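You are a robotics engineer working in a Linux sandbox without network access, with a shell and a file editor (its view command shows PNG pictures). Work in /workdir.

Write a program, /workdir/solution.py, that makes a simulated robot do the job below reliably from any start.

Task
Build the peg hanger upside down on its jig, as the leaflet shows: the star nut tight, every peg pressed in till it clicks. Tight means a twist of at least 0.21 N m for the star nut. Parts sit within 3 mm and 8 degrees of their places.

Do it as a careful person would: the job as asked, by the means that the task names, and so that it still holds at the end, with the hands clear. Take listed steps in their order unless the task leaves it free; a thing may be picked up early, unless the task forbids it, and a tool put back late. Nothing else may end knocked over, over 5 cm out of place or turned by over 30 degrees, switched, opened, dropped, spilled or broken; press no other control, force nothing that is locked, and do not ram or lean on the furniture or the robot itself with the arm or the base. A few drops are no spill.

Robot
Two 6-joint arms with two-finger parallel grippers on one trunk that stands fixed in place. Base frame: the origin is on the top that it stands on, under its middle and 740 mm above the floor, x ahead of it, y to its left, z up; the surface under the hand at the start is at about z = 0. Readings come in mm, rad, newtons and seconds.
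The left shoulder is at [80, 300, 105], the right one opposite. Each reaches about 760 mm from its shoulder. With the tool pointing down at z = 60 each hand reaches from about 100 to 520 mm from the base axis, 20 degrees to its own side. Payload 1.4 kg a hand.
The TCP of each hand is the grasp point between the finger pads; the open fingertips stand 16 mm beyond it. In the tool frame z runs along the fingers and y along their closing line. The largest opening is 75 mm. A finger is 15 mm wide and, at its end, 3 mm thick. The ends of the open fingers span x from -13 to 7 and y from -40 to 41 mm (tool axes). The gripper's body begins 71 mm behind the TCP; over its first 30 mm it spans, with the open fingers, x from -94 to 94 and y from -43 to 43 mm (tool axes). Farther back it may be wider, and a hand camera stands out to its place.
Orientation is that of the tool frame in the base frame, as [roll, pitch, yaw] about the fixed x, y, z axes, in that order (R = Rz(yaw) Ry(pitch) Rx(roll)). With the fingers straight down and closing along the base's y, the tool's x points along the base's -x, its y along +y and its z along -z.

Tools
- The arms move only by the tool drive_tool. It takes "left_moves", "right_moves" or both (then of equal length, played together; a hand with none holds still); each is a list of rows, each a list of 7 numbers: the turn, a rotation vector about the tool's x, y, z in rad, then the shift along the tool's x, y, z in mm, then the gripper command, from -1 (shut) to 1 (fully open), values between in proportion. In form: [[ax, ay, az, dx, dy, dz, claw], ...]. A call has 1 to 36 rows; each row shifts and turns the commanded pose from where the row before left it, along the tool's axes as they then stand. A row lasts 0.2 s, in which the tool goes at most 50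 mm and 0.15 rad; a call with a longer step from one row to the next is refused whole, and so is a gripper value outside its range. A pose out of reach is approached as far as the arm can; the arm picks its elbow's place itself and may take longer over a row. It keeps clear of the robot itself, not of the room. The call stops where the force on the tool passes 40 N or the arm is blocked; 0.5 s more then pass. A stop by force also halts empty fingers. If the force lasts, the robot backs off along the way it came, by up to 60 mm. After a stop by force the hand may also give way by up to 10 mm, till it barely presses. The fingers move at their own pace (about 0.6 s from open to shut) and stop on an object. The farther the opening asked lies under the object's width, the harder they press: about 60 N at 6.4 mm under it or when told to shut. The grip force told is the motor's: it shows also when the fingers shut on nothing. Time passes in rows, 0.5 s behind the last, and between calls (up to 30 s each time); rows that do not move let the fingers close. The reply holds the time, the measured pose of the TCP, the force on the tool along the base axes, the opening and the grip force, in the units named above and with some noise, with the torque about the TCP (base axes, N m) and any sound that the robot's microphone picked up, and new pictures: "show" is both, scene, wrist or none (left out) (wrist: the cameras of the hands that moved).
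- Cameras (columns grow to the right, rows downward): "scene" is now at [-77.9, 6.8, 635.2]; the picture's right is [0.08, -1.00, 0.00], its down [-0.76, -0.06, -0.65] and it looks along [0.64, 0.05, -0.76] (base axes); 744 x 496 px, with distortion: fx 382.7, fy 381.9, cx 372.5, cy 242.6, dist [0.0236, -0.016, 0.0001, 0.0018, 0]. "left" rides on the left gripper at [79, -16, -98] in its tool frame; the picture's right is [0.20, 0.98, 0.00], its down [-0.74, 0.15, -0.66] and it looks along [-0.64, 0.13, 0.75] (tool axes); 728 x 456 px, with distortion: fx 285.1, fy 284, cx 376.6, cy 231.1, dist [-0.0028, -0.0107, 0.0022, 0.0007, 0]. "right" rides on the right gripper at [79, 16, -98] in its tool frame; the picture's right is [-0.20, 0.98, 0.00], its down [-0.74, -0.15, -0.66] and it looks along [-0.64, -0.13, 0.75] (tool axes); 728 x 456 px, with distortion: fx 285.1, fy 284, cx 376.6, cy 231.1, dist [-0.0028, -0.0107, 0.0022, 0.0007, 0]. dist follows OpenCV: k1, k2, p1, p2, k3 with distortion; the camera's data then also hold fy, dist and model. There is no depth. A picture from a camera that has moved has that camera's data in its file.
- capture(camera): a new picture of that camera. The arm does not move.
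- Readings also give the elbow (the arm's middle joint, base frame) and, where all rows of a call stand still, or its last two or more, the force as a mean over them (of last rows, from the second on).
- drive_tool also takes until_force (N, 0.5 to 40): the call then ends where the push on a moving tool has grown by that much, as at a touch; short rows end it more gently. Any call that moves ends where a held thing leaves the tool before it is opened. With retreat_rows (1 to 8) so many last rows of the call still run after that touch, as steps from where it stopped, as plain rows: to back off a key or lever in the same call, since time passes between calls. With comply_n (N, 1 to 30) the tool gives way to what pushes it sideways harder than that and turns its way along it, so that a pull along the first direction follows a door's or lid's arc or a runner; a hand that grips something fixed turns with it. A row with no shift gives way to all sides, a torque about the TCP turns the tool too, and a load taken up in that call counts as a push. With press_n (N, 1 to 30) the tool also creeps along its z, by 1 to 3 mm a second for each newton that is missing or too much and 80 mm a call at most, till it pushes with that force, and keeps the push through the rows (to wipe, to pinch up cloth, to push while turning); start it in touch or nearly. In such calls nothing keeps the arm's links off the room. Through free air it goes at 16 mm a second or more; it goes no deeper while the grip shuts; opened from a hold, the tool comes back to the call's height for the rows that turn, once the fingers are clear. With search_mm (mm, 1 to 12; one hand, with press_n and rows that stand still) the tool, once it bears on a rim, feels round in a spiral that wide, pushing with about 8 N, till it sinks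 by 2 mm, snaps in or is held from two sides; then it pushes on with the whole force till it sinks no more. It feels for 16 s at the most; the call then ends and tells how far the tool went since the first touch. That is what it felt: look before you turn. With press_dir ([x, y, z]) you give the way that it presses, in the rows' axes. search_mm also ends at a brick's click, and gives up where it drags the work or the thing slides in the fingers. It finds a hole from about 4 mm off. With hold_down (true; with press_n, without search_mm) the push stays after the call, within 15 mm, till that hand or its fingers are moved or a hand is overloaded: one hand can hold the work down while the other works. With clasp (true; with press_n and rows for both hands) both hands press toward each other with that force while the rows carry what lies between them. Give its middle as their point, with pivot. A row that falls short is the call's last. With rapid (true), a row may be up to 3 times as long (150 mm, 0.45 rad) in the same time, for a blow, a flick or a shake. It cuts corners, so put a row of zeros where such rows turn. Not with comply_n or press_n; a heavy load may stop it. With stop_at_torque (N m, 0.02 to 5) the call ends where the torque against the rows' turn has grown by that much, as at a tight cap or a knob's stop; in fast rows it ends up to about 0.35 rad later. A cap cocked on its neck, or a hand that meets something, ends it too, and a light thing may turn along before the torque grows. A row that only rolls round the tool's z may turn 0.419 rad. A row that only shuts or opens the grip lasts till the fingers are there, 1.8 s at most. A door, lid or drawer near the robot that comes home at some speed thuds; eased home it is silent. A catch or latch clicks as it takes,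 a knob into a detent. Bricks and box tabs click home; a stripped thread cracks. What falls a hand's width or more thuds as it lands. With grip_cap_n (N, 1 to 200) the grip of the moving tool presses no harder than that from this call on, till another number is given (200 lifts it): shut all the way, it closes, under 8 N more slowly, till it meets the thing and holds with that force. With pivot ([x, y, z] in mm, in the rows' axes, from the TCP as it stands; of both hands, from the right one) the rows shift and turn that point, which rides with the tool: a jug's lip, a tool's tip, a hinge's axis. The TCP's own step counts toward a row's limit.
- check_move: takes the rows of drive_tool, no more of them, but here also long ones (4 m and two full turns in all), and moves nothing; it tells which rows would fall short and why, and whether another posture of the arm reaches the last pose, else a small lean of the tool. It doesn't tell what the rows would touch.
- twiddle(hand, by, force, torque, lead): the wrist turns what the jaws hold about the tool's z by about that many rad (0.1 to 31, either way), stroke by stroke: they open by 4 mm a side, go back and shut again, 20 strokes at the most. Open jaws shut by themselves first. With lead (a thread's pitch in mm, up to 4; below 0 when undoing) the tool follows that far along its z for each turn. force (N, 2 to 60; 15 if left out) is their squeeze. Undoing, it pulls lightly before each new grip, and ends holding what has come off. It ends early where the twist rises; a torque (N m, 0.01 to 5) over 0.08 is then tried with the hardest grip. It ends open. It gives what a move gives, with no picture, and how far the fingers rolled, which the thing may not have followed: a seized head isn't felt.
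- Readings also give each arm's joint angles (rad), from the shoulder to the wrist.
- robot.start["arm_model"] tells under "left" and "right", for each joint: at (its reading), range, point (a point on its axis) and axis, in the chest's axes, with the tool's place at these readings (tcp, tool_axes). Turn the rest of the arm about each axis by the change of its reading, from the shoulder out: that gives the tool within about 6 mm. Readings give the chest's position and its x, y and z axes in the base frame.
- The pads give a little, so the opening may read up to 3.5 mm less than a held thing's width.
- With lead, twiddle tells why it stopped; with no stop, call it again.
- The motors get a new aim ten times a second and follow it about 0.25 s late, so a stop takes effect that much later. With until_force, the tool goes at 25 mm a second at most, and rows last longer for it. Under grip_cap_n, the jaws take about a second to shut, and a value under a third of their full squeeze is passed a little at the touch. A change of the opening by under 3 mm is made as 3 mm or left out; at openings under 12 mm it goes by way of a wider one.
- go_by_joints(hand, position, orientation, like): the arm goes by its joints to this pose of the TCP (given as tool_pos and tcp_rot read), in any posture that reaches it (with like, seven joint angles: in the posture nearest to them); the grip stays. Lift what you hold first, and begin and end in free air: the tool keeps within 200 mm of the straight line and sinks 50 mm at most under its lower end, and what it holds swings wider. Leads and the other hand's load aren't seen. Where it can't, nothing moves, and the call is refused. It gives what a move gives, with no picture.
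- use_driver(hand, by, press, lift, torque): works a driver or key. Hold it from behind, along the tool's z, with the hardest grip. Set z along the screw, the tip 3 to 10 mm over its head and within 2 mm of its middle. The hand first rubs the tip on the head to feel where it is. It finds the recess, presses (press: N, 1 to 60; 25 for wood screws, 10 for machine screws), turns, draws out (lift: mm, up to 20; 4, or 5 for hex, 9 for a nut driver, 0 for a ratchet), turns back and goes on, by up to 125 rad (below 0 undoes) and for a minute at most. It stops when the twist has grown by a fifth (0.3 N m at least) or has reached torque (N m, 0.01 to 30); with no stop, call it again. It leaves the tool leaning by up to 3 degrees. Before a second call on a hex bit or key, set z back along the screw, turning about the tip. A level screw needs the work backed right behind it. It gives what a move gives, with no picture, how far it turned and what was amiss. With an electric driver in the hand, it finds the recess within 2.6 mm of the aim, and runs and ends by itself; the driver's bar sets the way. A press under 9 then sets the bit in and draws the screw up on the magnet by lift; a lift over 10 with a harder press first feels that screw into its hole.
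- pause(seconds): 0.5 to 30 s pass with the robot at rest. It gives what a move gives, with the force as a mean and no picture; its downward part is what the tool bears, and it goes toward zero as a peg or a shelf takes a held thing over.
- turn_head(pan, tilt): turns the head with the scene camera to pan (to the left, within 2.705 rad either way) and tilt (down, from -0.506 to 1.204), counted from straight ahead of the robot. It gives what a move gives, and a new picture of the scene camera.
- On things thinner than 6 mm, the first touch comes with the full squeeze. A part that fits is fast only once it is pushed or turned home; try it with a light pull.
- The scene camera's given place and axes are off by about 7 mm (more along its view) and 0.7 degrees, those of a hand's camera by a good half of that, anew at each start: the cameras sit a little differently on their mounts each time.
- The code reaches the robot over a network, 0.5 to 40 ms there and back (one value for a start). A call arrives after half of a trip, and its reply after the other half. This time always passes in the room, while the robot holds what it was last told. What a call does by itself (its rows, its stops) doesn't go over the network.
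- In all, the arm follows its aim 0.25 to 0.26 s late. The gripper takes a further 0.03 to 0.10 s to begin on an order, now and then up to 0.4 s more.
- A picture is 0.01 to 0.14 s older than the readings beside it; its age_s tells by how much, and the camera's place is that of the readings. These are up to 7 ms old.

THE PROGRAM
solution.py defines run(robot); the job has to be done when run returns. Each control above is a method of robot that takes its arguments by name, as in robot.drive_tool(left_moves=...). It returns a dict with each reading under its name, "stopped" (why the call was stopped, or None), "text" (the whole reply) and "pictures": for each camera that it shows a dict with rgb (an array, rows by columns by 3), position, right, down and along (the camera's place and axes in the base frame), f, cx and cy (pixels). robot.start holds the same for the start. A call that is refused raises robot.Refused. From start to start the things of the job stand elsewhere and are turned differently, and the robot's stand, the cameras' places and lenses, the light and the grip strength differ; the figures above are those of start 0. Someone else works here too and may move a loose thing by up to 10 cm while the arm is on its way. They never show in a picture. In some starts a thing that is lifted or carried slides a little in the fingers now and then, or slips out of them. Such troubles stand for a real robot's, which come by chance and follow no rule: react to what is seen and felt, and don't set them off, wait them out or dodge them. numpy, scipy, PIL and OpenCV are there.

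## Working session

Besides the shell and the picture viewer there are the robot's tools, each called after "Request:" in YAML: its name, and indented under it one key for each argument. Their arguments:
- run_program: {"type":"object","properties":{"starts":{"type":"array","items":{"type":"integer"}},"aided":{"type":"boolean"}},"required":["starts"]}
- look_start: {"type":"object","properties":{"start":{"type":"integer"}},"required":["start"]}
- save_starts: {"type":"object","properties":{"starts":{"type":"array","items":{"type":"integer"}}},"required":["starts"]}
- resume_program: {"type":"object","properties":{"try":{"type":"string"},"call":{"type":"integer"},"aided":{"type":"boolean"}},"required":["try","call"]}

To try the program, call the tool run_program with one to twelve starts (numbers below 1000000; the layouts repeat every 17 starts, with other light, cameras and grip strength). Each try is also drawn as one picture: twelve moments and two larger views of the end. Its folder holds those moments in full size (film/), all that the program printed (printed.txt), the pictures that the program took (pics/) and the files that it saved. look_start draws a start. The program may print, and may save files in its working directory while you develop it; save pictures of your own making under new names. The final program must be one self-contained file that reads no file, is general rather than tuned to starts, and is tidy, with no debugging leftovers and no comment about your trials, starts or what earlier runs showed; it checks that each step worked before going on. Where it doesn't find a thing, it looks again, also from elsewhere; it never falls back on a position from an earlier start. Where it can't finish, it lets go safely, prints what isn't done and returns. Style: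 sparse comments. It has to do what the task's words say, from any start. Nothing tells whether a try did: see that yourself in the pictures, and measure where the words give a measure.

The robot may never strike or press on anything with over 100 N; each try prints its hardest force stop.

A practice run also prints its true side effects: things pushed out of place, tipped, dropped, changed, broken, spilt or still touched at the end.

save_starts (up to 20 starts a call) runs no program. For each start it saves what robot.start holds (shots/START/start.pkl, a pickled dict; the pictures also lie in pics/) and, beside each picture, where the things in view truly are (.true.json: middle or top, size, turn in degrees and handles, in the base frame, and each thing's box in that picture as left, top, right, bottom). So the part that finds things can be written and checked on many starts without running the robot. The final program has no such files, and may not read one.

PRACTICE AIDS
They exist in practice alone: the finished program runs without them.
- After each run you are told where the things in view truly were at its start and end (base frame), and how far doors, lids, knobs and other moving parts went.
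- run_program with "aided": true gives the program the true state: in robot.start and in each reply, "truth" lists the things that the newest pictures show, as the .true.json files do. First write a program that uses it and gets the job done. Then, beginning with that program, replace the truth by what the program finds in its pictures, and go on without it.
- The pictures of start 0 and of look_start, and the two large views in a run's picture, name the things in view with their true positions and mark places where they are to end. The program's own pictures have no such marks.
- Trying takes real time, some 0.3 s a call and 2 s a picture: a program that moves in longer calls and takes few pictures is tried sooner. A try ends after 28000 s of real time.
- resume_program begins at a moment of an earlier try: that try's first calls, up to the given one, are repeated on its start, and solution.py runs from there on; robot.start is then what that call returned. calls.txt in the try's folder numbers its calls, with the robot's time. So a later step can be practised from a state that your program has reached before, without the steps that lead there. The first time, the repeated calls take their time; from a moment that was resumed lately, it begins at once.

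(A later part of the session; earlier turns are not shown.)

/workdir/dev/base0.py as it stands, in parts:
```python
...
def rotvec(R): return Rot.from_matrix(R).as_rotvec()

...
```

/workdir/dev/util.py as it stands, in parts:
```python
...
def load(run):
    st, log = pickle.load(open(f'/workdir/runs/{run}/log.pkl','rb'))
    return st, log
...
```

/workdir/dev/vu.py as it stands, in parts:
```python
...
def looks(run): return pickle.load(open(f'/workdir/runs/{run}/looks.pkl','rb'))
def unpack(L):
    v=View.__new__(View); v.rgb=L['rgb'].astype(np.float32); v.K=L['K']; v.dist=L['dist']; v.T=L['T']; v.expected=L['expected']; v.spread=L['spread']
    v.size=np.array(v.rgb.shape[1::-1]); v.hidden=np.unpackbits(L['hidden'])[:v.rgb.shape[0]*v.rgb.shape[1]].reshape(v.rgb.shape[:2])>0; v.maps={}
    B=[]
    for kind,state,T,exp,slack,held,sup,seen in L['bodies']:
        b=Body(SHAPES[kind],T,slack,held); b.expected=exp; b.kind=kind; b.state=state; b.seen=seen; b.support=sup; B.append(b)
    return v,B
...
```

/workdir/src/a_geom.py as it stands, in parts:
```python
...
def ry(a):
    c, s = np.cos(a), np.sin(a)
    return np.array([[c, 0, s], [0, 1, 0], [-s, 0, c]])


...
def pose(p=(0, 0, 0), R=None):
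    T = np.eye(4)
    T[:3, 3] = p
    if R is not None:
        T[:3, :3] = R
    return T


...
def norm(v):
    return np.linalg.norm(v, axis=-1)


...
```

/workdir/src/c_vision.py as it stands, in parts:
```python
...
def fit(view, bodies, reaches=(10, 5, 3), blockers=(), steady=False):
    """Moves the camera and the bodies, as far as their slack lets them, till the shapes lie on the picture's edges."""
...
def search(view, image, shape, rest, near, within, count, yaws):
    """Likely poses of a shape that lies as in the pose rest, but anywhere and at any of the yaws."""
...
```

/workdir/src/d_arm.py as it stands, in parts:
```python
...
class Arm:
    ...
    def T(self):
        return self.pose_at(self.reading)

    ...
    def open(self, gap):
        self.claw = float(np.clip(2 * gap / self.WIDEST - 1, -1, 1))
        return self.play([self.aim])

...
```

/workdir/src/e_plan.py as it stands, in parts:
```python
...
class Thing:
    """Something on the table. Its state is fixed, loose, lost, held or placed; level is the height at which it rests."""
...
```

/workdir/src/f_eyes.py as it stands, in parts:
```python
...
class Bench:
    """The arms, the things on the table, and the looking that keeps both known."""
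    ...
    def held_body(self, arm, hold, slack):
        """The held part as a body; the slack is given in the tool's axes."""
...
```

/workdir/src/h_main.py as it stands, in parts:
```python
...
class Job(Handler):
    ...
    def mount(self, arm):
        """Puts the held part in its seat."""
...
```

View /tmp/s.png

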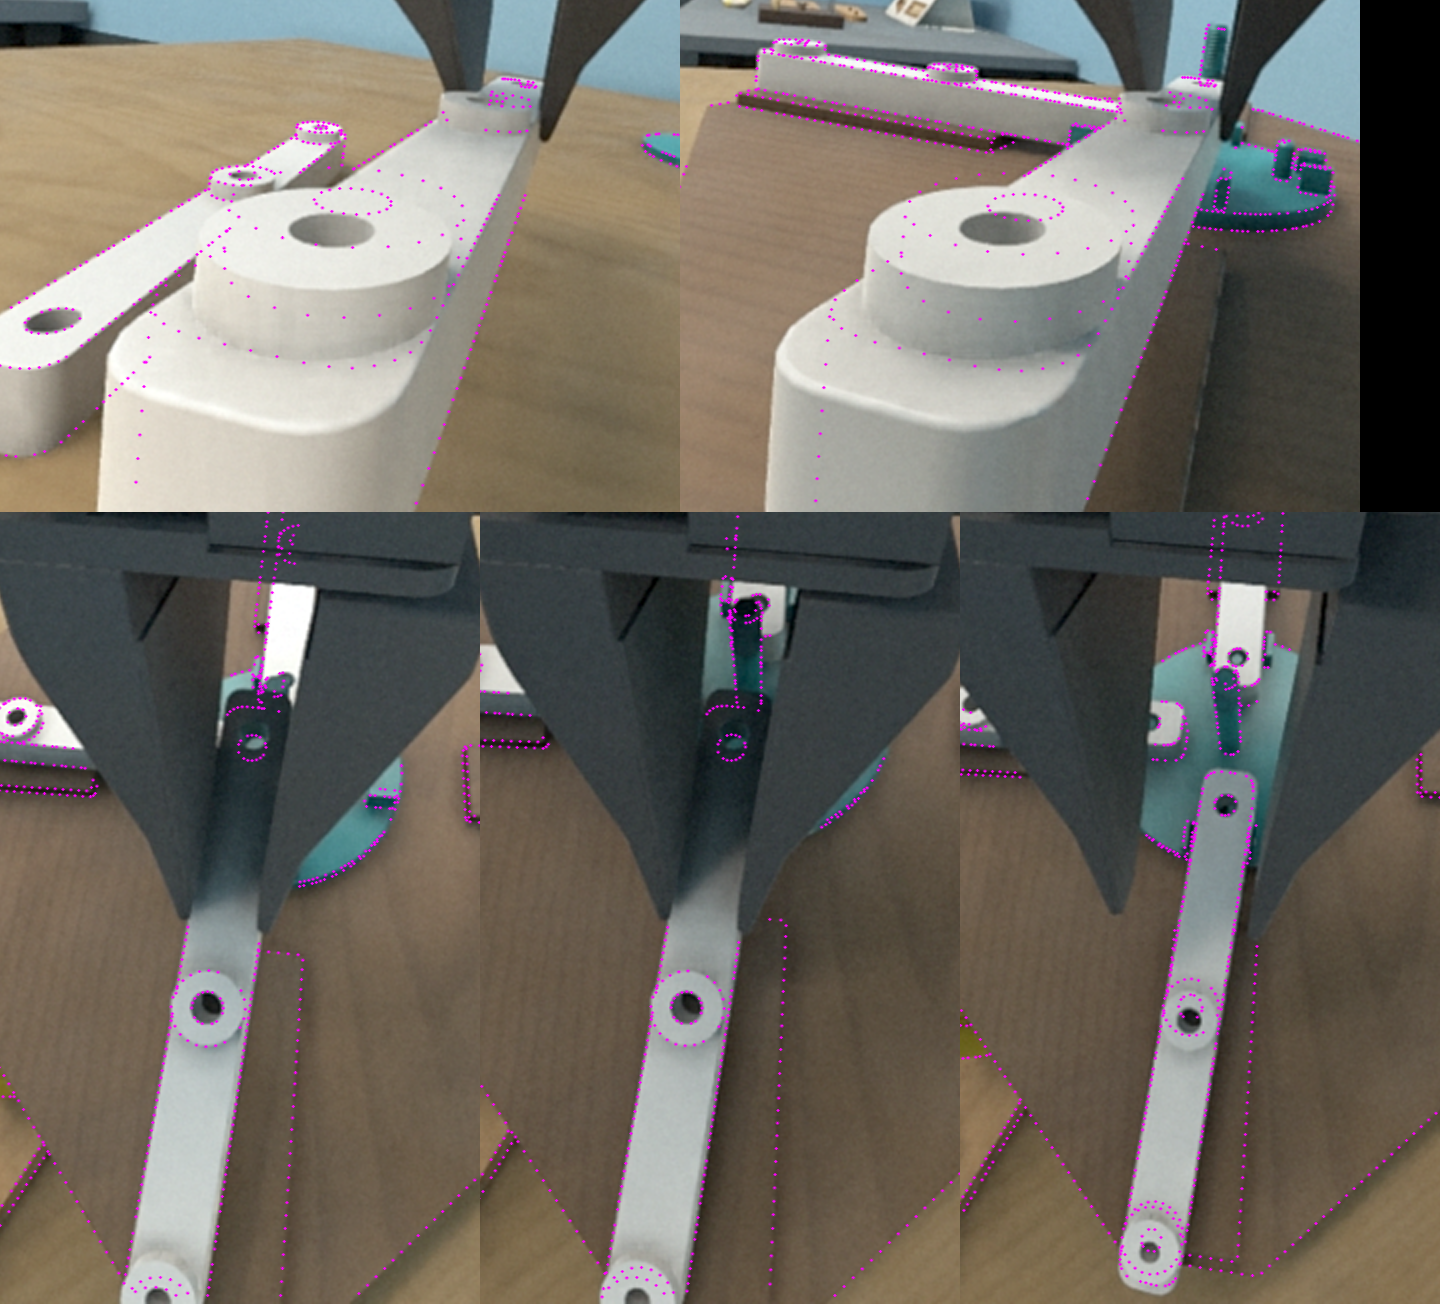

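```bash
cd /workdir && cat > /tmp/w.py <<'E'
import glob,re,numpy as np
S={}
for f in sorted(glob.glob('runs/0[23]*/trace.txt')):
    L=open(f).read().split('\n'); k=0; seq=[]
    def flush():
        if seq and (any(s[3] for s in seq[1:]) or min(s[0] for s in seq)<.6 and kind in('bar','disc')): print(f[5:-10],kind,g,*[f'{s[0]}{s[1]}{s[2]}' for s in seq[:6]])
    for a,l in zip(L,L[1:]):
        m=re.search(r'PICK \w+ ([a-z]+)\[.*lean (-?\d+).*heading (-?\d+)',l)
        if m: flush(); kind=m[1]; g=m[2]+'/'+m[3]; seq=[]
        if 'hold moved' in l:
            v=np.array([float(x) for x in re.findall(r'-?\d+\.\d',l.split('axes)')[1])[:6]]); s=float(re.search(r'\*:([\d.]+)',a)[1])
            seq.append((s,'#'+re.search(r'look#(\d+)',a)[1],[float(v[0]),float(v[2]),float(v[4])],abs(v[4])>2.5 or np.hypot(v[0],v[2])>2.2)); S.setdefault(kind,[]).append(s)
    flush()
for k,v in S.items(): print(k,len(v),np.percentile(v,[1,5,25,50,75]))
E
python /tmp/w.py | sed 's/, / /g' | cut -c1-230; ls -la runs/*/looks.pkl | awk '{print $9}' | cut -d/ -f2 | tr '\n' ' '; grep -h "seated bar" runs/0[23]*/trace.txt | sed 's/.*bar *\[//; s/\]//' | python -c "
import sys,numpy as np
a=np.array([[float(x) for x in l.split()] for l in sys.stdin]); print(len(a)); print(np.percentile(np.abs(a),[50,90,99,100],axis=0))"
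```

```text
006_start0 007_start0 008_start0 009_start0 010_start0 011_start0 012_start0 013_start0 014_start0 015_start0 016_start0 017_start0 018_start0 019_start0 020_start0 021_start0 023_start16 024_start34 024_start35 024_start36 024_start37 024_start38 024_start39 024_start40 024_start41 024_start42 024_start43 024_start44 024_start45 025_start46 025_start47 025_start48 025_start49 025_start50 026_start0 028_start77 031_start0 031_start1 032_start118 032_start87 033_start113 034_start113 035_start118 035_start122 035_start123 035_start125 035_start127 035_start128 035_start87 035_start96 037_start152 replay 194
[[0.5   0.4   0.2   0.1   0.1   0.1  ]
 [1.1   0.9   0.6   0.3   0.2   0.3  ]
 [1.614 1.4   1.235 0.5   0.307 0.507]
 [1.9   1.6   1.8   0.5   0.4   0.7  ]]Traceback (most recent call last):
  File "/tmp/w.py", line 12, in <module>
    seq.append((s,'#'+re.search(r'look#(\d+)',a)[1],[float(v[0]),float(v[2]),float(v[4])],abs(v[4])>2.5 or np.hypot(v[0],v[2])>2.2)); S.setdefault(kind,[]).append(s)
                                                                                                                                                   ^^^^
NameError: name 'kind' is not defined
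```

```bash
cd /workdir && sed -i 's/k=0; seq=\[\]/kind="?"; g=""; seq=[]/' /tmp/w.py && python /tmp/w.py | sed 's/, / /g' | cut -c1-200
```

```text
020_start0 ?  0.62#0[0.1 -0.0 0.2] 0.54#1[-0.0 0.0 0.2] 0.7#5[0.7 -0.2 -0.7] 0.6#6[0.1 -0.2 -0.3] 0.6#7[0.1 -0.4 -0.5] 0.48#11[-1.1 -0.2 -0.9]
023_start20 bar 30/0 0.38#15[-1.0 -1.4 0.9] 0.8#16[0.2 -0.4 0.1] 0.78#17[0.0 -0.0 0.0]
023_start20 red 15/-90 0.74#104[0.3 0.1 0.4] 0.76#105[-0.5 0.0 -1.5] 0.71#106[-0.5 0.9 -2.6] 0.66#107[-0.2 0.5 -0.2] 0.72#108[-0.0 -0.0 0.0]
023_start20 red 15/-90 0.76#119[0.6 -0.4 -0.6] 0.68#120[0.0 -0.4 -1.1] 0.7#121[-0.0 0.4 -2.6] 0.67#122[0.1 -0.1 -1.0] 0.65#123[-0.0 -0.0 -0.0]Traceback (most recent call last):
  File "/tmp/w.py", line 11, in <module>
    v=np.array([float(x) for x in re.findall(r'-?\d+\.\d',l.split('axes)')[1])[:6]]); s=float(re.search(r'\*:([\d.]+)',a)[1])
                                                                                              ~~~~~~~~~~~~~~~~~~~~~~~~~~~^^^
TypeError: 'NoneType' object is not subscriptable
```

```bash
cd /workdir && sed -i "s/if 'hold moved' in l:/if 'hold moved' in l and '*:' in a:/" /tmp/w.py && python /tmp/w.py | sed 's/, / /g' | cut -c1-170 | tail -n +5
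```

```text
023_start28 red 25/-90 0.76#100[0.9 -0.3 -1.0] 0.75#101[-0.1 0.2 -0.2] 0.7#102[0.5 0.5 3.6] 0.74#103[-0.6 0.2 -1.7] 0.69#104[-0.0 -0.0 -0.0]
027_start54 bar 10/180 0.47#4[-4.3 0.9 -6.7] 0.89#5[-1.0 0.6 -1.3] 0.89#6[0.2 -0.1 0.3]
027_start66 disc 45/0 0.8#33[-0.1 -1.0 -0.1] 0.61#34[0.1 -0.1 -0.1] 0.56#35[-0.0 0.1 -0.0]
027_start67 bar 45/180 0.34#33[1.4 0.2 0.6] 0.7#34[-0.2 -0.3 -0.1] 0.71#35[-0.1 -0.0 -0.0]
027_start67 bar -20/180 0.82#39[-0.2 -0.0 0.2] 0.56#40[-1.4 0.5 -7.6] 0.79#41[-0.1 0.5 0.1] 0.82#42[-0.0 0.0 0.0]
027_start67 bar 45/0 0.45#52[-0.6 -0.2 -0.9] 0.72#53[0.0 -0.1 0.1] 0.68#54[-0.1 0.0 0.1]
027_start67 bar -20/0 0.56#58[-1.4 0.1 0.1] 0.56#59[-0.1 0.4 -0.3] 0.57#60[-0.1 0.1 -0.1]
027_start67 disc 45/0 0.45#82[0.4 3.5 3.5] 0.74#83[0.2 -0.1 0.1] 0.71#84[0.1 -0.0 0.0] 0.74#85[0.5 -0.0 -0.1] 0.72#86[0.1 -0.0 0.0]
028_start78 bar 20/0 0.89#15[0.2 0.3 -1.0] 0.88#16[0.9 3.2 -1.2] 0.88#17[-0.0 0.2 -0.1]
030_start85 bar 20/0 0.86#9[0.1 -0.5 0.1] 0.45#10[-1.0 0.2 2.7] 0.86#11[-0.0 -0.1 0.1]
030_start90 bar 10/180 0.58#36[0.0 -4.7 -3.6] 0.86#37[0.0 0.0 0.1] 0.86#38[-0.0 0.0 -0.0]
035_start118 bar 45/180 0.4#19[1.4 1.4 0.7] 0.75#20[0.1 -0.1 0.0] 0.73#21[-0.1 -0.0 -0.0]
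035_start118 bar -20/180 0.83#25[0.2 -0.5 0.3] 0.57#26[0.5 0.6 -3.1] 0.8#27[-0.0 0.1 0.0]
037_start152 bar 45/180 0.34#28[2.2 2.1 1.1] 0.74#29[-0.0 -0.0 -0.0] 0.74#30[-0.1 -0.0 -0.0]
037_start152 bar -20/180 0.88#34[-1.6 -0.6 0.1] 0.79#35[-0.6 0.1 -4.0] 0.81#36[-0.6 -0.3 -2.0]
? 53 [0.47  0.476 0.55  0.61  0.82 ]
bar 660 [0.5231 0.74   0.84   0.87   0.88  ]
disc 154 [0.5865 0.696  0.8    0.82   0.83  ]
nut 131 [0.553 0.585 0.7   0.75  0.79 ]
yellow 927 [0.54 0.61 0.68 0.72 0.75]
red 931 [0.47 0.6  0.7  0.73 0.76]
green 270 [0.55 0.64 0.7  0.73 0.75]
```

```bash
cd /workdir && cat > /tmp/t.py <<'E'
import pickle,sys,numpy as np
C=pickle.load(open(f'/workdir/runs/{sys.argv[1]}/calls.pkl','rb'))
for n in range(int(sys.argv[2]),int(sys.argv[3])):
    tool,kw,r=C[n]; p=np.array(r['left_tool_pos'])
    b=min([t for t in r.get('truth',[]) if t['name']=='hanger arm'],key=lambda t:np.linalg.norm(t['centre']-p))
    print(n+1,tool[:5],len(kw.get('left_moves',[])),p,np.round(np.array(r['left_tcp_rot'])*57.3,1),r['left_finger_gap'],b['centre'],b['yaw'],b.get('tilt'))
E
grep -n "look#3[456]\|shut" runs/037_start152/trace.txt | cut -c1-60 | sed -n 3,7p; python /tmp/t.py 037_start152 168 188
```

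```text
106:[171]    . shut 15.1 54.7
107:[173] look#34 l cam [-0.7 -0.7  0.1  0.1  0.0  0.0] ji:0
109:[175] look#35 l cam [-1.0 -0.4  1.1 -0.4 -0.1 -0.2] hu:0
114:[180] look#36 l cam [-0.7  0.5 -1.1 -0.1 -0.4 -0.2] hu:0
139:[203]    . shut 15.2 55.2
169 drive 1 [467.8 329.7  29.6] [-176.   -20.7  -71.6] 33.0 [481.0, 301.0, 9.0] -68.0 0
170 drive 1 [469.  331.1  26.5] [-175.9  -20.7  -71.6] 33.0 [481.0, 301.0, 9.0] -68.0 0
171 drive 2 [470.1 331.1  26.6] [-175.6  -20.7  -71.7] 15.1 [482.0, 302.0, 9.0] -69.0 0
172 drive 4 [468.7 329.5  67. ] [-176.6  -20.7  -71.5] 15.1 [480.0, 302.0, 49.0] -69.0 1Traceback (most recent call last):
  File "/tmp/t.py", line 4, in <module>
    tool,kw,r=C[n]; p=np.array(r['left_tool_pos'])
                               ~^^^^^^^^^^^^^^^^^
KeyError: 'left_tool_pos'
```

```bash
cd /workdir && sed -i "s/    tool,kw,r=C\[n\]; p=/    tool,kw,r=C[n]\n    if tool=='capture': continue\n    p=/" /tmp/t.py; python /tmp/t.py 037_start152 171 188
```

```text
172 drive 4 [468.7 329.5  67. ] [-176.6  -20.7  -71.5] 15.1 [480.0, 302.0, 49.0] -69.0 1
174 drive 12 [400.1  98.8 165.3] [-176.4  -21.4  -92.7] 15.2 [403.0, 78.0, 139.0] -90.0 9
176 drive 3 [400.6  96.9 150.5] [-176.5  -25.6  -93.6] 15.2 [403.0, 74.0, 127.0] -90.0 5
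177 drive 1 [400.6  97.3 147.4] [-176.5  -25.6  -93.6] 15.2 [403.0, 74.0, 124.0] -90.0 5
178 drive 1 [400.2  96.2 146. ] [-176.5  -25.9  -94. ] 15.2 [403.0, 73.0, 122.0] -91.0 5
179 drive 1 [400.4  94.2 142.8] [-176.4  -26.2  -94.2] 15.2 [404.0, 73.0, 119.0] -91.0 4
181 drive 1 [399.7  95.9 140.1] [-177.8  -28.   -93.4] 15.2 [402.0, 72.0, 118.0] -91.0 3
182 drive 1 [399.4  96.  138.3] [-177.7  -28.   -93.4] 15.2 [402.0, 72.0, 116.0] -91.0 3
183 drive 1 [399.8  95.3 135.8] [-177.6  -28.3  -93.5] 15.2 [402.0, 71.0, 113.0] -91.0 2
184 drive 1 [399.2  95.6 133.1] [-177.6  -28.3  -93.5] 15.2 [401.0, 72.0, 111.0] -91.0 2
185 drive 1 [399.3  96.1 130.8] [-177.7  -28.2  -93.4] 15.2 [401.0, 72.0, 109.0] -91.0 2
186 drive 1 [399.6  96.1 127. ] [-177.6  -28.3  -93.4] 15.2 [402.0, 72.0, 105.0] -91.0 2
187 drive 1 [399.4  95.8 126.8] [-177.4  -28.5  -93.5] 15.2 [402.0, 72.0, 104.0] -91.0 2
188 drive 1 [399.4  95.1 125.3] [-177.6  -28.4  -93.5] 29.2 [402.0, 73.0, 102.0] -91.0 0
```

```bash
cd /workdir && cat > /tmp/t.py <<'E'
exec(open('/workdir/dev/vu.py').read())
class A: pass
for run,ids in (('replay',(47,48,55,56,57)),('037_start152',(28,34,35,36)),('035_start118',(19,26,27))):
    L=looks(run)
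    for i in ids:
        v,B=unpack(L[i]); b=[b for b in B if b.held][0]; arm=A(); arm.mount=L[i]['mount']; arm.held=Thing('bar',np.eye(4))
        hold=arm.mount@b.expected; out=[]; t0=time.time()
        for x,z,turn in itertools.product((0,-5,5),(0,-5,5),(0,-.15,.15,-.35,.35)):
            body=Bench.held_body(None,arm,pose((x,0,z),ry(turn))@hold,[4,.7,4,.03,.15,.03]); fit(v,[body],(10,5,3),steady=True); out.append(body)
        out.sort(key=lambda b:-b.support*b.seen**.3)
        def d(b): T=arm.mount@b.T; return f'{b.support:.2f} {np.r_[(T-hold)[[0,2],3],rotvec(T[:3,:3]@hold[:3,:3].T)[1]*57.3].round(1)}'
        print(run,i,'was',d(b),'|',*[d(o) for o in (out[0],out[2],out[6])],f'{time.time()-t0:.1f}s')
E
python /tmp/t.py
```

```text
replay 47 was 0.38 [2.1 0.6 1.1] | 0.44 [-0.9  1.  -1.3] 0.42 [ 1.4 -2.6 -1.6] 0.37 [ 3.6 -2.6  1.7] 0.3s
replay 48 was 0.38 [1.9 0.6 0.9] | 0.49 [ 5.4 -4.   0.6] 0.46 [ 4.5 -3.   2.6] 0.40 [0.8 1.4 2.5] 0.4s
replay 55 was 0.88 [-0.6 -0.7  0.3] | 0.87 [-0.6 -0.7  0.3] 0.87 [-0.6 -0.7  0.2] 0.83 [-0.7 -0.8  0.1] 0.4s
replay 56 was 0.74 [-0.8  0.5 -5.8] | 0.82 [  2.6 -11.7 -16. ] 0.82 [  2.6 -11.8 -16.1] 0.80 [ -0.1  -4.8 -13.1] 0.4s
replay 57 was 0.77 [-0.5 -0.2 -1.9] | 0.82 [ 1.8 -8.2 -8.7] 0.82 [ 2.2 -9.2 -9.1] 0.75 [-0.4 -2.5 -6.1] 0.4s
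037_start152 28 was 0.34 [2.2 2.1 1.1] | 0.77 [ 4.5 -2.   0.1] 0.42 [1.2 2.7 0.5] 0.37 [ 5.4 -3.6  2.7] 0.4s
037_start152 34 was 0.88 [-1.6 -0.6  0.1] | 0.86 [-1.6 -0.7  0. ] 0.86 [-1.6 -0.6  0. ] 0.88 [-1.6 -0.6  0.1] 0.4s
037_start152 35 was 0.79 [-0.6  0.1 -4. ] | 0.83 [ 0.7 -5.9 -8.9] 0.82 [ 1.4 -7.9 -9.9] 0.82 [ 0.4 -5.1 -8.6] 0.4s
037_start152 36 was 0.81 [-0.6 -0.3 -2. ] | 0.83 [ 0.9 -5.  -4.5] 0.83 [ 1.  -5.2 -4.6] 0.81 [-0.3 -1.  -2.5] 0.4s
035_start118 19 was 0.40 [1.4 1.4 0.7] | 0.73 [ 3.6 -2.1 -0. ] 0.42 [-1.3  4.  -3. ] 0.32 [-4.4 -5.4 -7.2] 0.3s
035_start118 26 was 0.57 [ 0.5  0.6 -3.1] | 0.78 [  3.5 -13.7 -18.8] 0.78 [  2.  -10.4 -17.6] 0.65 [  3.7 -14.1 -19.8] 0.4s
035_start118 27 was 0.80 [-0.   0.1  0. ] | 0.80 [ 0.7 -1.6 -0.6] 0.80 [ 0.1 -0.3 -0.1] 0.79 [ 0.3 -0.7 -0.3] 0.4s
```

```bash
cd /workdir && ls && wc -l src/*.py && cat build.sh && cat /tmp/ed.py && cat /tmp/pre.py 2>/dev/null | head -50
```

```text
build.sh
dev
pics
runs
shots
solution.py
src
start0
   172 src/a_geom.py
   233 src/b_shapes.py
   323 src/c_vision.py
   319 src/d_arm.py
   227 src/e_plan.py
   370 src/f_eyes.py
   346 src/g_job.py
   415 src/h_main.py
  2405 total
#!/bin/bash
# build.sh [experiment.py]
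cd /workdir
if [ -n "$1" ]; then cat src/*.py dev/trace.py "$1" > solution.py; else cat src/*.py > solution.py; fi
python -c "compile(open('/workdir/solution.py').read(),'s','exec')"
def sub(path, *pairs):
    s = open(path).read()
    for a, b in pairs:
        assert s.count(a) == 1, (path, s.count(a), a)
        s = s.replace(a, b)
    open(path, 'w').write(s)
def cut(path, a, b, new):
    s = open(path).read(); i = s.index(a); j = s.index(b, i) if b else len(s)
    open(path, 'w').write(s[:i] + new + s[j:])

R=job.link.robot
_ov=Bench.overviews
Bench.overviews=lambda s,p: itertools.islice(_ov(s,p),9)
job.get_ready()
L=job.arms[0]
def jump(arm):
    arm.aim=arm.wanted=arm.reading; R.A[arm.hand]=R.T[arm.hand]
while '/160_' not in R.files[0]:
    if 'scene' in R.files[0]: R.files.pop(0); continue
    arm=job.arms['right' in R.files[0]]; job.look(arm); jump(arm)
job.park(job.arms[1])
v=job.hand_search_view(L); jump(L)
part=job.all('bar','lost')[0]
f=job.spot(v,'bar',1,L.T[:3,3],400)[0]; part.T,part.level,part.state=f.T,0.,'loose'
job.look(L); jump(L)
for b in job.all('bar'): b.checked=True
say(*[_where(b) for b in job.all('bar')])
```

```bash
cd /workdir && cat src/g_job.py
```

```text
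# ---------------------------------------------------------------- handling parts

def name_of(kind):
    return dict(bar='hanger arm', disc='lock disc', nut='star nut').get(kind, kind + ' peg')


def tip_of(arm):
    """The point of the held part that enters its seat, in the tool's axes."""
    return apply(arm.hold, UP * -STEM * (arm.held.kind in PEG_HEIGHT))


def held_key(arm):
    grasp = Grasp(np.zeros(3), 0, 0, arm.gap + 1.5, spare=14)
    grasp.T = inv(arm.hold)
    return arm, grasp


class Handler(Bench):
    """Finds parts, takes them up and sets them down."""

    def view_of(self, target, distance, swing=0.):
        """Brings the camera of the better placed hand over a point; returns that arm."""
        (_, q), arm = min([(viewpoint(arm, target, Obstacles(self.standing()), distance, swing), arm)
                           for arm in self.arms], key=lambda entry: entry[0][0])
        self.take_turn(arm)
        arm.open(Arm.WIDEST)
        self.go(arm, q)
        return arm

    def hand_search_view(self, arm):
        view, _ = self.look(arm)
        view.T = arm.T @ arm.mount
        view.hide_balls(self.other(arm).balls())
        return view

    def rests(self, part):
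        if not part.fell:
            return [np.eye(4)]
        lying = [shifted(rest, UP * z) for rest in rests_of(part.kind) for z in (0, STAND_TOP, JIG_Z + 3)]
        return lying + [pose(UP * STAND_TOP)] * (part.kind in PEG_HEIGHT)

    def views_of(self, targets, distance, swings=(0,)):
        """Brings a camera over each of the targets from each side, where that can be done; yields its arm."""
        for target, swing in itertools.product(targets, swings):
            try:
                arm = self.view_of(target, distance, swing)
            except Trouble:
                continue
            yield arm

    def doubled(self, part):
        """Whether a part has been mistaken for another of its kind."""
        return any(t.kind == part.kind and norm(t.middle - part.middle) < 12 for t in self.standing(part))

    def inspect(self, part):
        """Looks at a loose part from near by; tells whether it is there."""
        found = False
        for number, arm in enumerate(self.views_of([part.middle], 180, (0, .7, -.7))):
            if part.fell or number and not found:
                part.state = 'lost'
                for seen in self.spot(self.hand_search_view(arm), part.kind, 1, part.middle, 50, self.rests(part)):
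                    part.T = seen.T
                part.state = 'loose'
            body = self.look(arm)[1].get(part)
            found = body is not None and body.found(25)
            if part.checked:
                break
        found = found and not self.doubled(part)
        part.checked, part.state = found, 'loose' if found else 'lost'
        if found:
            self.ground.append(part.middle[:2])
        level = STAND_TOP * (part.kind in PEG_HEIGHT)
        if found and tilt_of(part.T) < .1 and abs(part.T[2, 3] - level) < 3:
            part.fell, part.level = False, level
        return found

    def search_views(self, part):
        """Views that may show a lost part: from over its last place and its fellows, from the head, then from all round."""
        last = part.middle
        for near in [last] + [t.middle for t in self.all(part.kind, 'loose') if norm(t.middle - last) > 120][:2]:
            for arm in self.views_of([near * [1, 1, 0] + UP * 40], 260):
                yield self.hand_search_view(arm), near, 350
        for view in self.overviews([25]):
            yield view, self.hub[:3, 3], 600
        around = [X for X in at_level(np.vstack([ring(230, 8), ring(400, 12)]) + self.hub[:2, 3], 0) if self.on_table(X, 100)]
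        for arm in self.views_of(sorted(around, key=lambda X: norm(X - last)), 280):
            yield self.hand_search_view(arm), arm.T[:3, 3], 400

    def seek(self, part):
        """Finds a part that is not where it was thought to be."""
        last = part.T
        for view, near, within in self.search_views(part):
            if part.in_stand:
                if not self.follow_stand(view):
                    continue
                if self.inspect(part):
                    return
                part.fell = True
            for found in self.spot(view, part.kind, 3, near, within, self.rests(part)):
                if sum(norm(found.middle - place) < 25 for place in part.sought) < 2:
                    part.T, part.level, part.state, part.checked = found.T, found.level, 'loose', False
                    if self.inspect(part):
                        return
                    part.sought.append(found.middle)
                    break
        part.T, part.fell = last, True
        raise Trouble(f'the {name_of(part.kind)} is not to be found')

    def see_again(self, arm, part):
        """Makes sure that a loose part has not been moved; a hidden peg is judged by those beside it."""
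        shown = {thing: body for thing, body in self.look(arm)[1].items() if body.seen >= 25}
        signs = [shown[part]] if part in shown else [body for thing, body in shown.items() if thing.in_stand and part.in_stand]
        if part.state == 'loose' and signs and not any(body.found() for body in signs):
            part.state = 'lost'
            raise Trouble(f'the {name_of(part.kind)} is not where it was')

    def reach_round(self, arm, part, grasp, place=None):
        """Brings the open fingers round a part, or round the place (a function) where it ought to be."""
        def goal(height=0.):
            return shifted((place() if place else part.T) @ grasp.T, UP * height)

        def over(height):
            return arm.lifted(inverse(arm.hand, goal()), goal(height)[2, 3])
        part.tries.append((arm.hand, grasp.T[:3, :3]))
        self.take_turn(arm)
        arm.open(grasp.opening)
        clear = clear_above(part.kind)
        if part.state == 'loose':
            self.go(arm, over(85))
            self.see_again(arm, part)
            arm.follow([over(85), over(clear)], 20)
        else:
            self.go(arm, over(clear))
        self.see_again(arm, part)
        self.busy = arm
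        arm.follow([over(clear), over((clear + 13) / 2), over(13)], 10)
        for height in (8, 4, 0):
            arm.track(goal(height))
        arm.settle(goal(), .9)

    def withdraw(self, arm, rise):
        self.busy = None
        arm.follow([arm.lifted(arm.q, arm.T[2, 3] + z) for z in (10, 25, rise + 15)], 10)

    def pick(self, arm, part, grasp):
        self.reach_round(arm, part, grasp)
        start, hold = arm.T, inv(arm.T) @ part.T
        arm.shut()
        if abs(arm.gap - grasp.width + 1.5) > 4:
            part.checked = False
            raise Trouble(f'missed the {name_of(part.kind)}')
        arm.held, part.state = part, 'held'
        arm.holds_at(hold)
        if part.kind in PEG_HEIGHT and tilt_of(part.T) < .2:
            arm.slide(shifted(start, UP * (STEM + 4)), 5)
        arm.follow([arm.lifted(arm.q, start[2, 3] + 45)], 15)
        self.busy = None
        self.see_hold(arm, [1.5, 1.5, 1.5, .03, .05, .03])

    def see_hold(self, arm, slack=None):
        """Looks with a hand that holds a part, and looks harder if the part has slid in the fingers."""
        view, bodies = self.look(arm, slack)
        if bodies[arm.held].support > .62:
            return
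        trials, holds = [], [arm.hold] + [arm.hold @ pose(arm.held.shape.middle * [2, 2, 0], rz(np.pi))] * (arm.held.kind == 'bar')
        for hold, x, z, turn in itertools.product(holds, (0, -5, 5), (0, -5, 5), (0, -.15, .15, -.35, .35)):
            body = self.held_body(arm, pose((x, 0, z), ry(turn)) @ hold, [4, .7, 4, .03, .15, .03])
            fit(view, [body], (10, 5, 3), steady=True)
            trials.append(body)
        best = max(trials, key=lambda body: body.support * body.seen ** .3)
        if best.found() and best.support > bodies[arm.held].support + .05:
            arm.holds_at(arm.mount @ best.T)
        elif bodies[arm.held].support < .35:
            raise Trouble(f'cannot make out the {name_of(arm.held.kind)} in the hand')

    def tool_for(self, arm, T, height=0.):
        return shifted(T, UP * height) @ inv(arm.hold)

    def height(self, arm, T):
        return (arm.T @ arm.hold - T)[2, 3]

    def bring_over(self, arm, place, entry):
        """Brings the held part just over the pose that the function place tells, from entry mm above it."""
        near = inverse(arm.hand, self.tool_for(arm, place(), entry + 9))
        self.go(arm, arm.lifted(near, forward(arm.hand, near)[2, 3] + 25))
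        self.see_hold(arm)
        self.busy = arm
        arm.slide(self.tool_for(arm, place(), entry + 12), 8)
        for height in (9, 6.5, 4):
            arm.track(self.tool_for(arm, place(), entry + height))
        self.see_hold(arm)

    def hover(self, arm, T, tolerance=.6):
        """Holds the part just over the mouth of its seat."""
        goal = self.tool_for(arm, T, ENTRY[arm.held.kind] + 2.5)
        if self.height(arm, T) < ENTRY[arm.held.kind] + 1:
            arm.track(shifted(arm.T, UP * (goal - arm.T)[2, 3]), 0)
        arm.track(goal)
        arm.settle(goal, tolerance, tip_of(arm), 4)

    def dab(self, arm, T):
        """Sets the part lightly on the mouth of its seat; returns the seat as the part then tells it."""
        for depth, gain in ((.5, .5), (3, .2), (5.5, 0)):
            arm.track(self.tool_for(arm, T, ENTRY[arm.held.kind] - depth), gain, upward=0)
        return shifted(T, (arm.T @ arm.hold - T)[:3, 3] * [.6, .6, 0])

    def touch_beside(self, arm, place, aside):
        """Sets a peg's stem down beside its hole, which tells how far from the camera the peg is."""
        for _ in range(3):
            sight = (place() - arm.T @ arm.mount)[:3, 3]
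            beside = shifted(place(), unit(np.cross(sight, UP)) * (STEM_RADIUS[arm.held.kind] + aside))
            self.hover(arm, beside, 1.2)
            self.dab(arm, beside)
            self.look(arm)
            tip = apply(arm.T, tip_of(arm))
            sight = unit(tip - (arm.T @ arm.mount)[:3, 3])
            farther = (place()[2, 3] - tip[2]) / sight[2]
            arm.hold = inv(arm.T) @ shifted(arm.T @ arm.hold, sight * np.clip(farther, -5, 5))
            if abs(farther) < 4:
                break

    def lower(self, arm, T):
        """Lowers the part till it rests on something; returns the height left."""
        for height in [*np.arange(ENTRY[arm.held.kind] - 8, 0, -5), -1.5, -3]:
            if height < self.height(arm, T):
                arm.track(self.tool_for(arm, T, height), .2, upward=0)
            if self.height(arm, T) > max(height, 0) + 6:
                break
        return self.height(arm, T)

    def work_down(self, arm, T):
        """Lifts a part that has caught on its way down, and lowers it again a little to each side."""
        for step in at_level(np.vstack([(0, 0), ring(.6, 4), (0, 0), ring(1.2, 6)]), 0):
            free = self.tool_for(arm, shifted(T, step), self.height(arm, T) + 2)
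            arm.track(free, .6, upward=0)
            arm.settle(free, .45, tip_of(arm), 2)
            if self.lower(arm, shifted(T, step)) < 3:
                break

    def feel_in(self, arm, T):
        """Dabs the held part on its seat and around it till it sinks in, then lowers it; returns the height left.
        The nut stops on its thread."""
        for step in at_level(np.vstack([(0, 0), ring(1.3, 6), ring(2.5, 10)]), 0):
            self.hover(arm, shifted(T, step))
            found = self.dab(arm, shifted(T, step))
            if self.height(arm, T) < ENTRY[arm.held.kind] - 2.8:
                if self.lower(arm, found) > 3 and arm.held.kind != 'nut':
                    self.work_down(arm, T)
                break
        return self.height(arm, T)

    def let_go(self, arm, state):
        part, arm.held = arm.held, None
        part.T, part.state, part.fell, part.level = arm.T @ arm.hold, state, False, None
        arm.open(arm.gap + 14)
        self.withdraw(arm, clear_above(part.kind))

    def resting_places(self, part, rests):
        """Free poses in which a part could be set down: in holes of the stand, and on the table."""
        stand, obstacles = self.all('stand')[0].resting, Obstacles(self.standing(part))
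        holes = [stand @ pose(hole) for radius, hole in self.holes if radius >= STEM_RADIUS.get(part.kind, np.inf)]
        holes = [T for T in holes if all(norm((t.T - T)[:3, 3]) > 12 for t in self.standing(part) if t.kind in PEG_HEIGHT)]
        spots = [BASE[hand] + rz(SIDE[hand] * angle * DEG) @ (r, 0, 0)
                 for hand in HANDS for angle in range(-75, 46, 20) for r in (200, 280, 360)]
        spots = [spot for spot in spots if self.on_table(spot) and obstacles.gaps(np.r_[spot + UP * 60, 0][None]).min() > 59]
        spots = sorted(spots, key=lambda spot: norm(spot - part.middle))[:8]
        yaws, middle = np.arange(8) * np.pi / 4, part.shape.middle
        lying = [upright(*spot, yaw) @ shifted(rest, apply(rest, middle) * [-1, -1, 0])
                 for spot in spots for yaw in yaws for rest in rests]
        return ([T @ upright(0, 0, 0, yaw) for T in holes for yaw in yaws]
                + [T for T in lying if obstacles.gaps(moved_balls(T, part.shape.balls))[:-1].min() > 12])

    def put_down(self, arm, T):
        part = arm.held
        standing = part.kind in PEG_HEIGHT and tilt_of(T) < .2
        ground = self.all('stand' if standing else 'jig')[0]
        within = inv(ground.resting) @ T

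        def place():
            return ground.resting @ within
        self.bring_over(arm, place, STEM * standing)
        if not standing:
            for height in (1.5, -1.5):
                arm.track(self.tool_for(arm, place(), height), .3, upward=0)
        else:
            self.touch_beside(arm, place, 7)
            if self.feel_in(arm, place()) > 4:
                self.holes = [(radius, hole) for radius, hole in self.holes if norm(hole - within[:3, 3]) > 12]
                raise Trouble(f'the {name_of(part.kind)} does not go into the stand')
        self.let_go(arm, 'loose')
        part.T, part.level, part.fell, part.checked = place(), T[2, 3], tilt_of(T) > .2, False

    def ways(self, keys, part, T):
        ways = Options(keys, part.kind, [[T]], pick_rise(part.kind), self.standing(part)).costs()
        return {key: (cost + part.dislike(*key), T) for key, (cost, T) in ways.items()}

    def best_rest(self, part, keys, onward, rests=None):
        """Where to set a part down by one of the keys (a dict of ways), so that one of the onward ones can take it."""
        best = HOPELESS, None, None
        for T in self.resting_places(part, rests or rests_of(part.kind)):
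            cost, key, _ = cheapest({key: (way[0] + keys[key][0], T) for key, way in self.ways(keys, part, T).items()})
            if cost < best[0]:
                otherwise = 100 + 100 * tilt_of(T) + 200 * (tilt_of(T) > tilt_of(part.T) - .5)
                best = min(best, (cost + min(cheapest(self.ways(onward, part, T))[0], otherwise), key, T), key=lambda way: way[0])
        return best

    def all_keys(self, part):
        return list(itertools.product(self.arms, GRASPS[part.kind] + odd_grasps_of(part.kind)))

    def make_way(self, part, onward):
        """Moves a part to where one of the onward (arm, grasp) pairs can take it."""
        cost, key, T = self.best_rest(part, self.ways(self.all_keys(part), part, part.T), onward)
        if cost > 100 and tilt_of(part.T) < .2 and self.drag(part, onward):
            return
        if key is None:
            part.failures += 1
            raise Trouble(f'no hand can get at the {name_of(part.kind)}')
        self.pick(key[0], part, key[1])
        self.put_down(key[0], T)

    def drag(self, part, onward):
        """Draws a part over the table with the tips of the shut fingers, if that is of use."""
        def merit(T):
            return min(cheapest(self.ways(onward, part, T))[0], 20 + cheapest(self.ways(self.all_keys(part), part, T))[0])
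        obstacles, balls = Obstacles(self.standing(part)), moved_balls(part.T, part.shape.balls)
        gaps = np.minimum(obstacles.gaps(balls), 10) - 1
        shifts = [d for d in at_level(np.vstack([ring(r, 12) for r in (45, 80, 120)]), 0) if self.on_table(part.middle + d)
                  and all(np.all(obstacles.gaps(balls + np.r_[k * d, 0]) > gaps) for k in (.2, .4, .6, .8, 1))]
        costs = [merit(shifted(part.T, d)) + norm(d) / 40 for d in shifts]
        touches = self.ways(list(itertools.product(self.arms, touches_of(part.kind))), part, part.T)
        for cost, d in sorted(zip(costs, shifts), key=lambda entry: entry[0]):
            there = self.ways(touches, part, shifted(part.T, d))
            _, key, _ = cheapest({key: (way[0] + touches[key][0], None) for key, way in there.items()})
            if key and cost < HOPELESS:
                arm, touch = key
                self.reach_round(arm, part, touch)
                start = shifted(part.T @ touch.T, -2 * UP)
                path = [inverse(arm.hand, shifted(start, d * k)) for k in np.linspace(0, 1, 8)]
                arm.follow([q + 6 * press_lead(arm.hand, q) for q in path], 6)
                part.T, part.checked = shifted(part.T, d), False
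                arm.follow(path[-1:], 8)
                self.withdraw(arm, 30)
                return True
        return False
```

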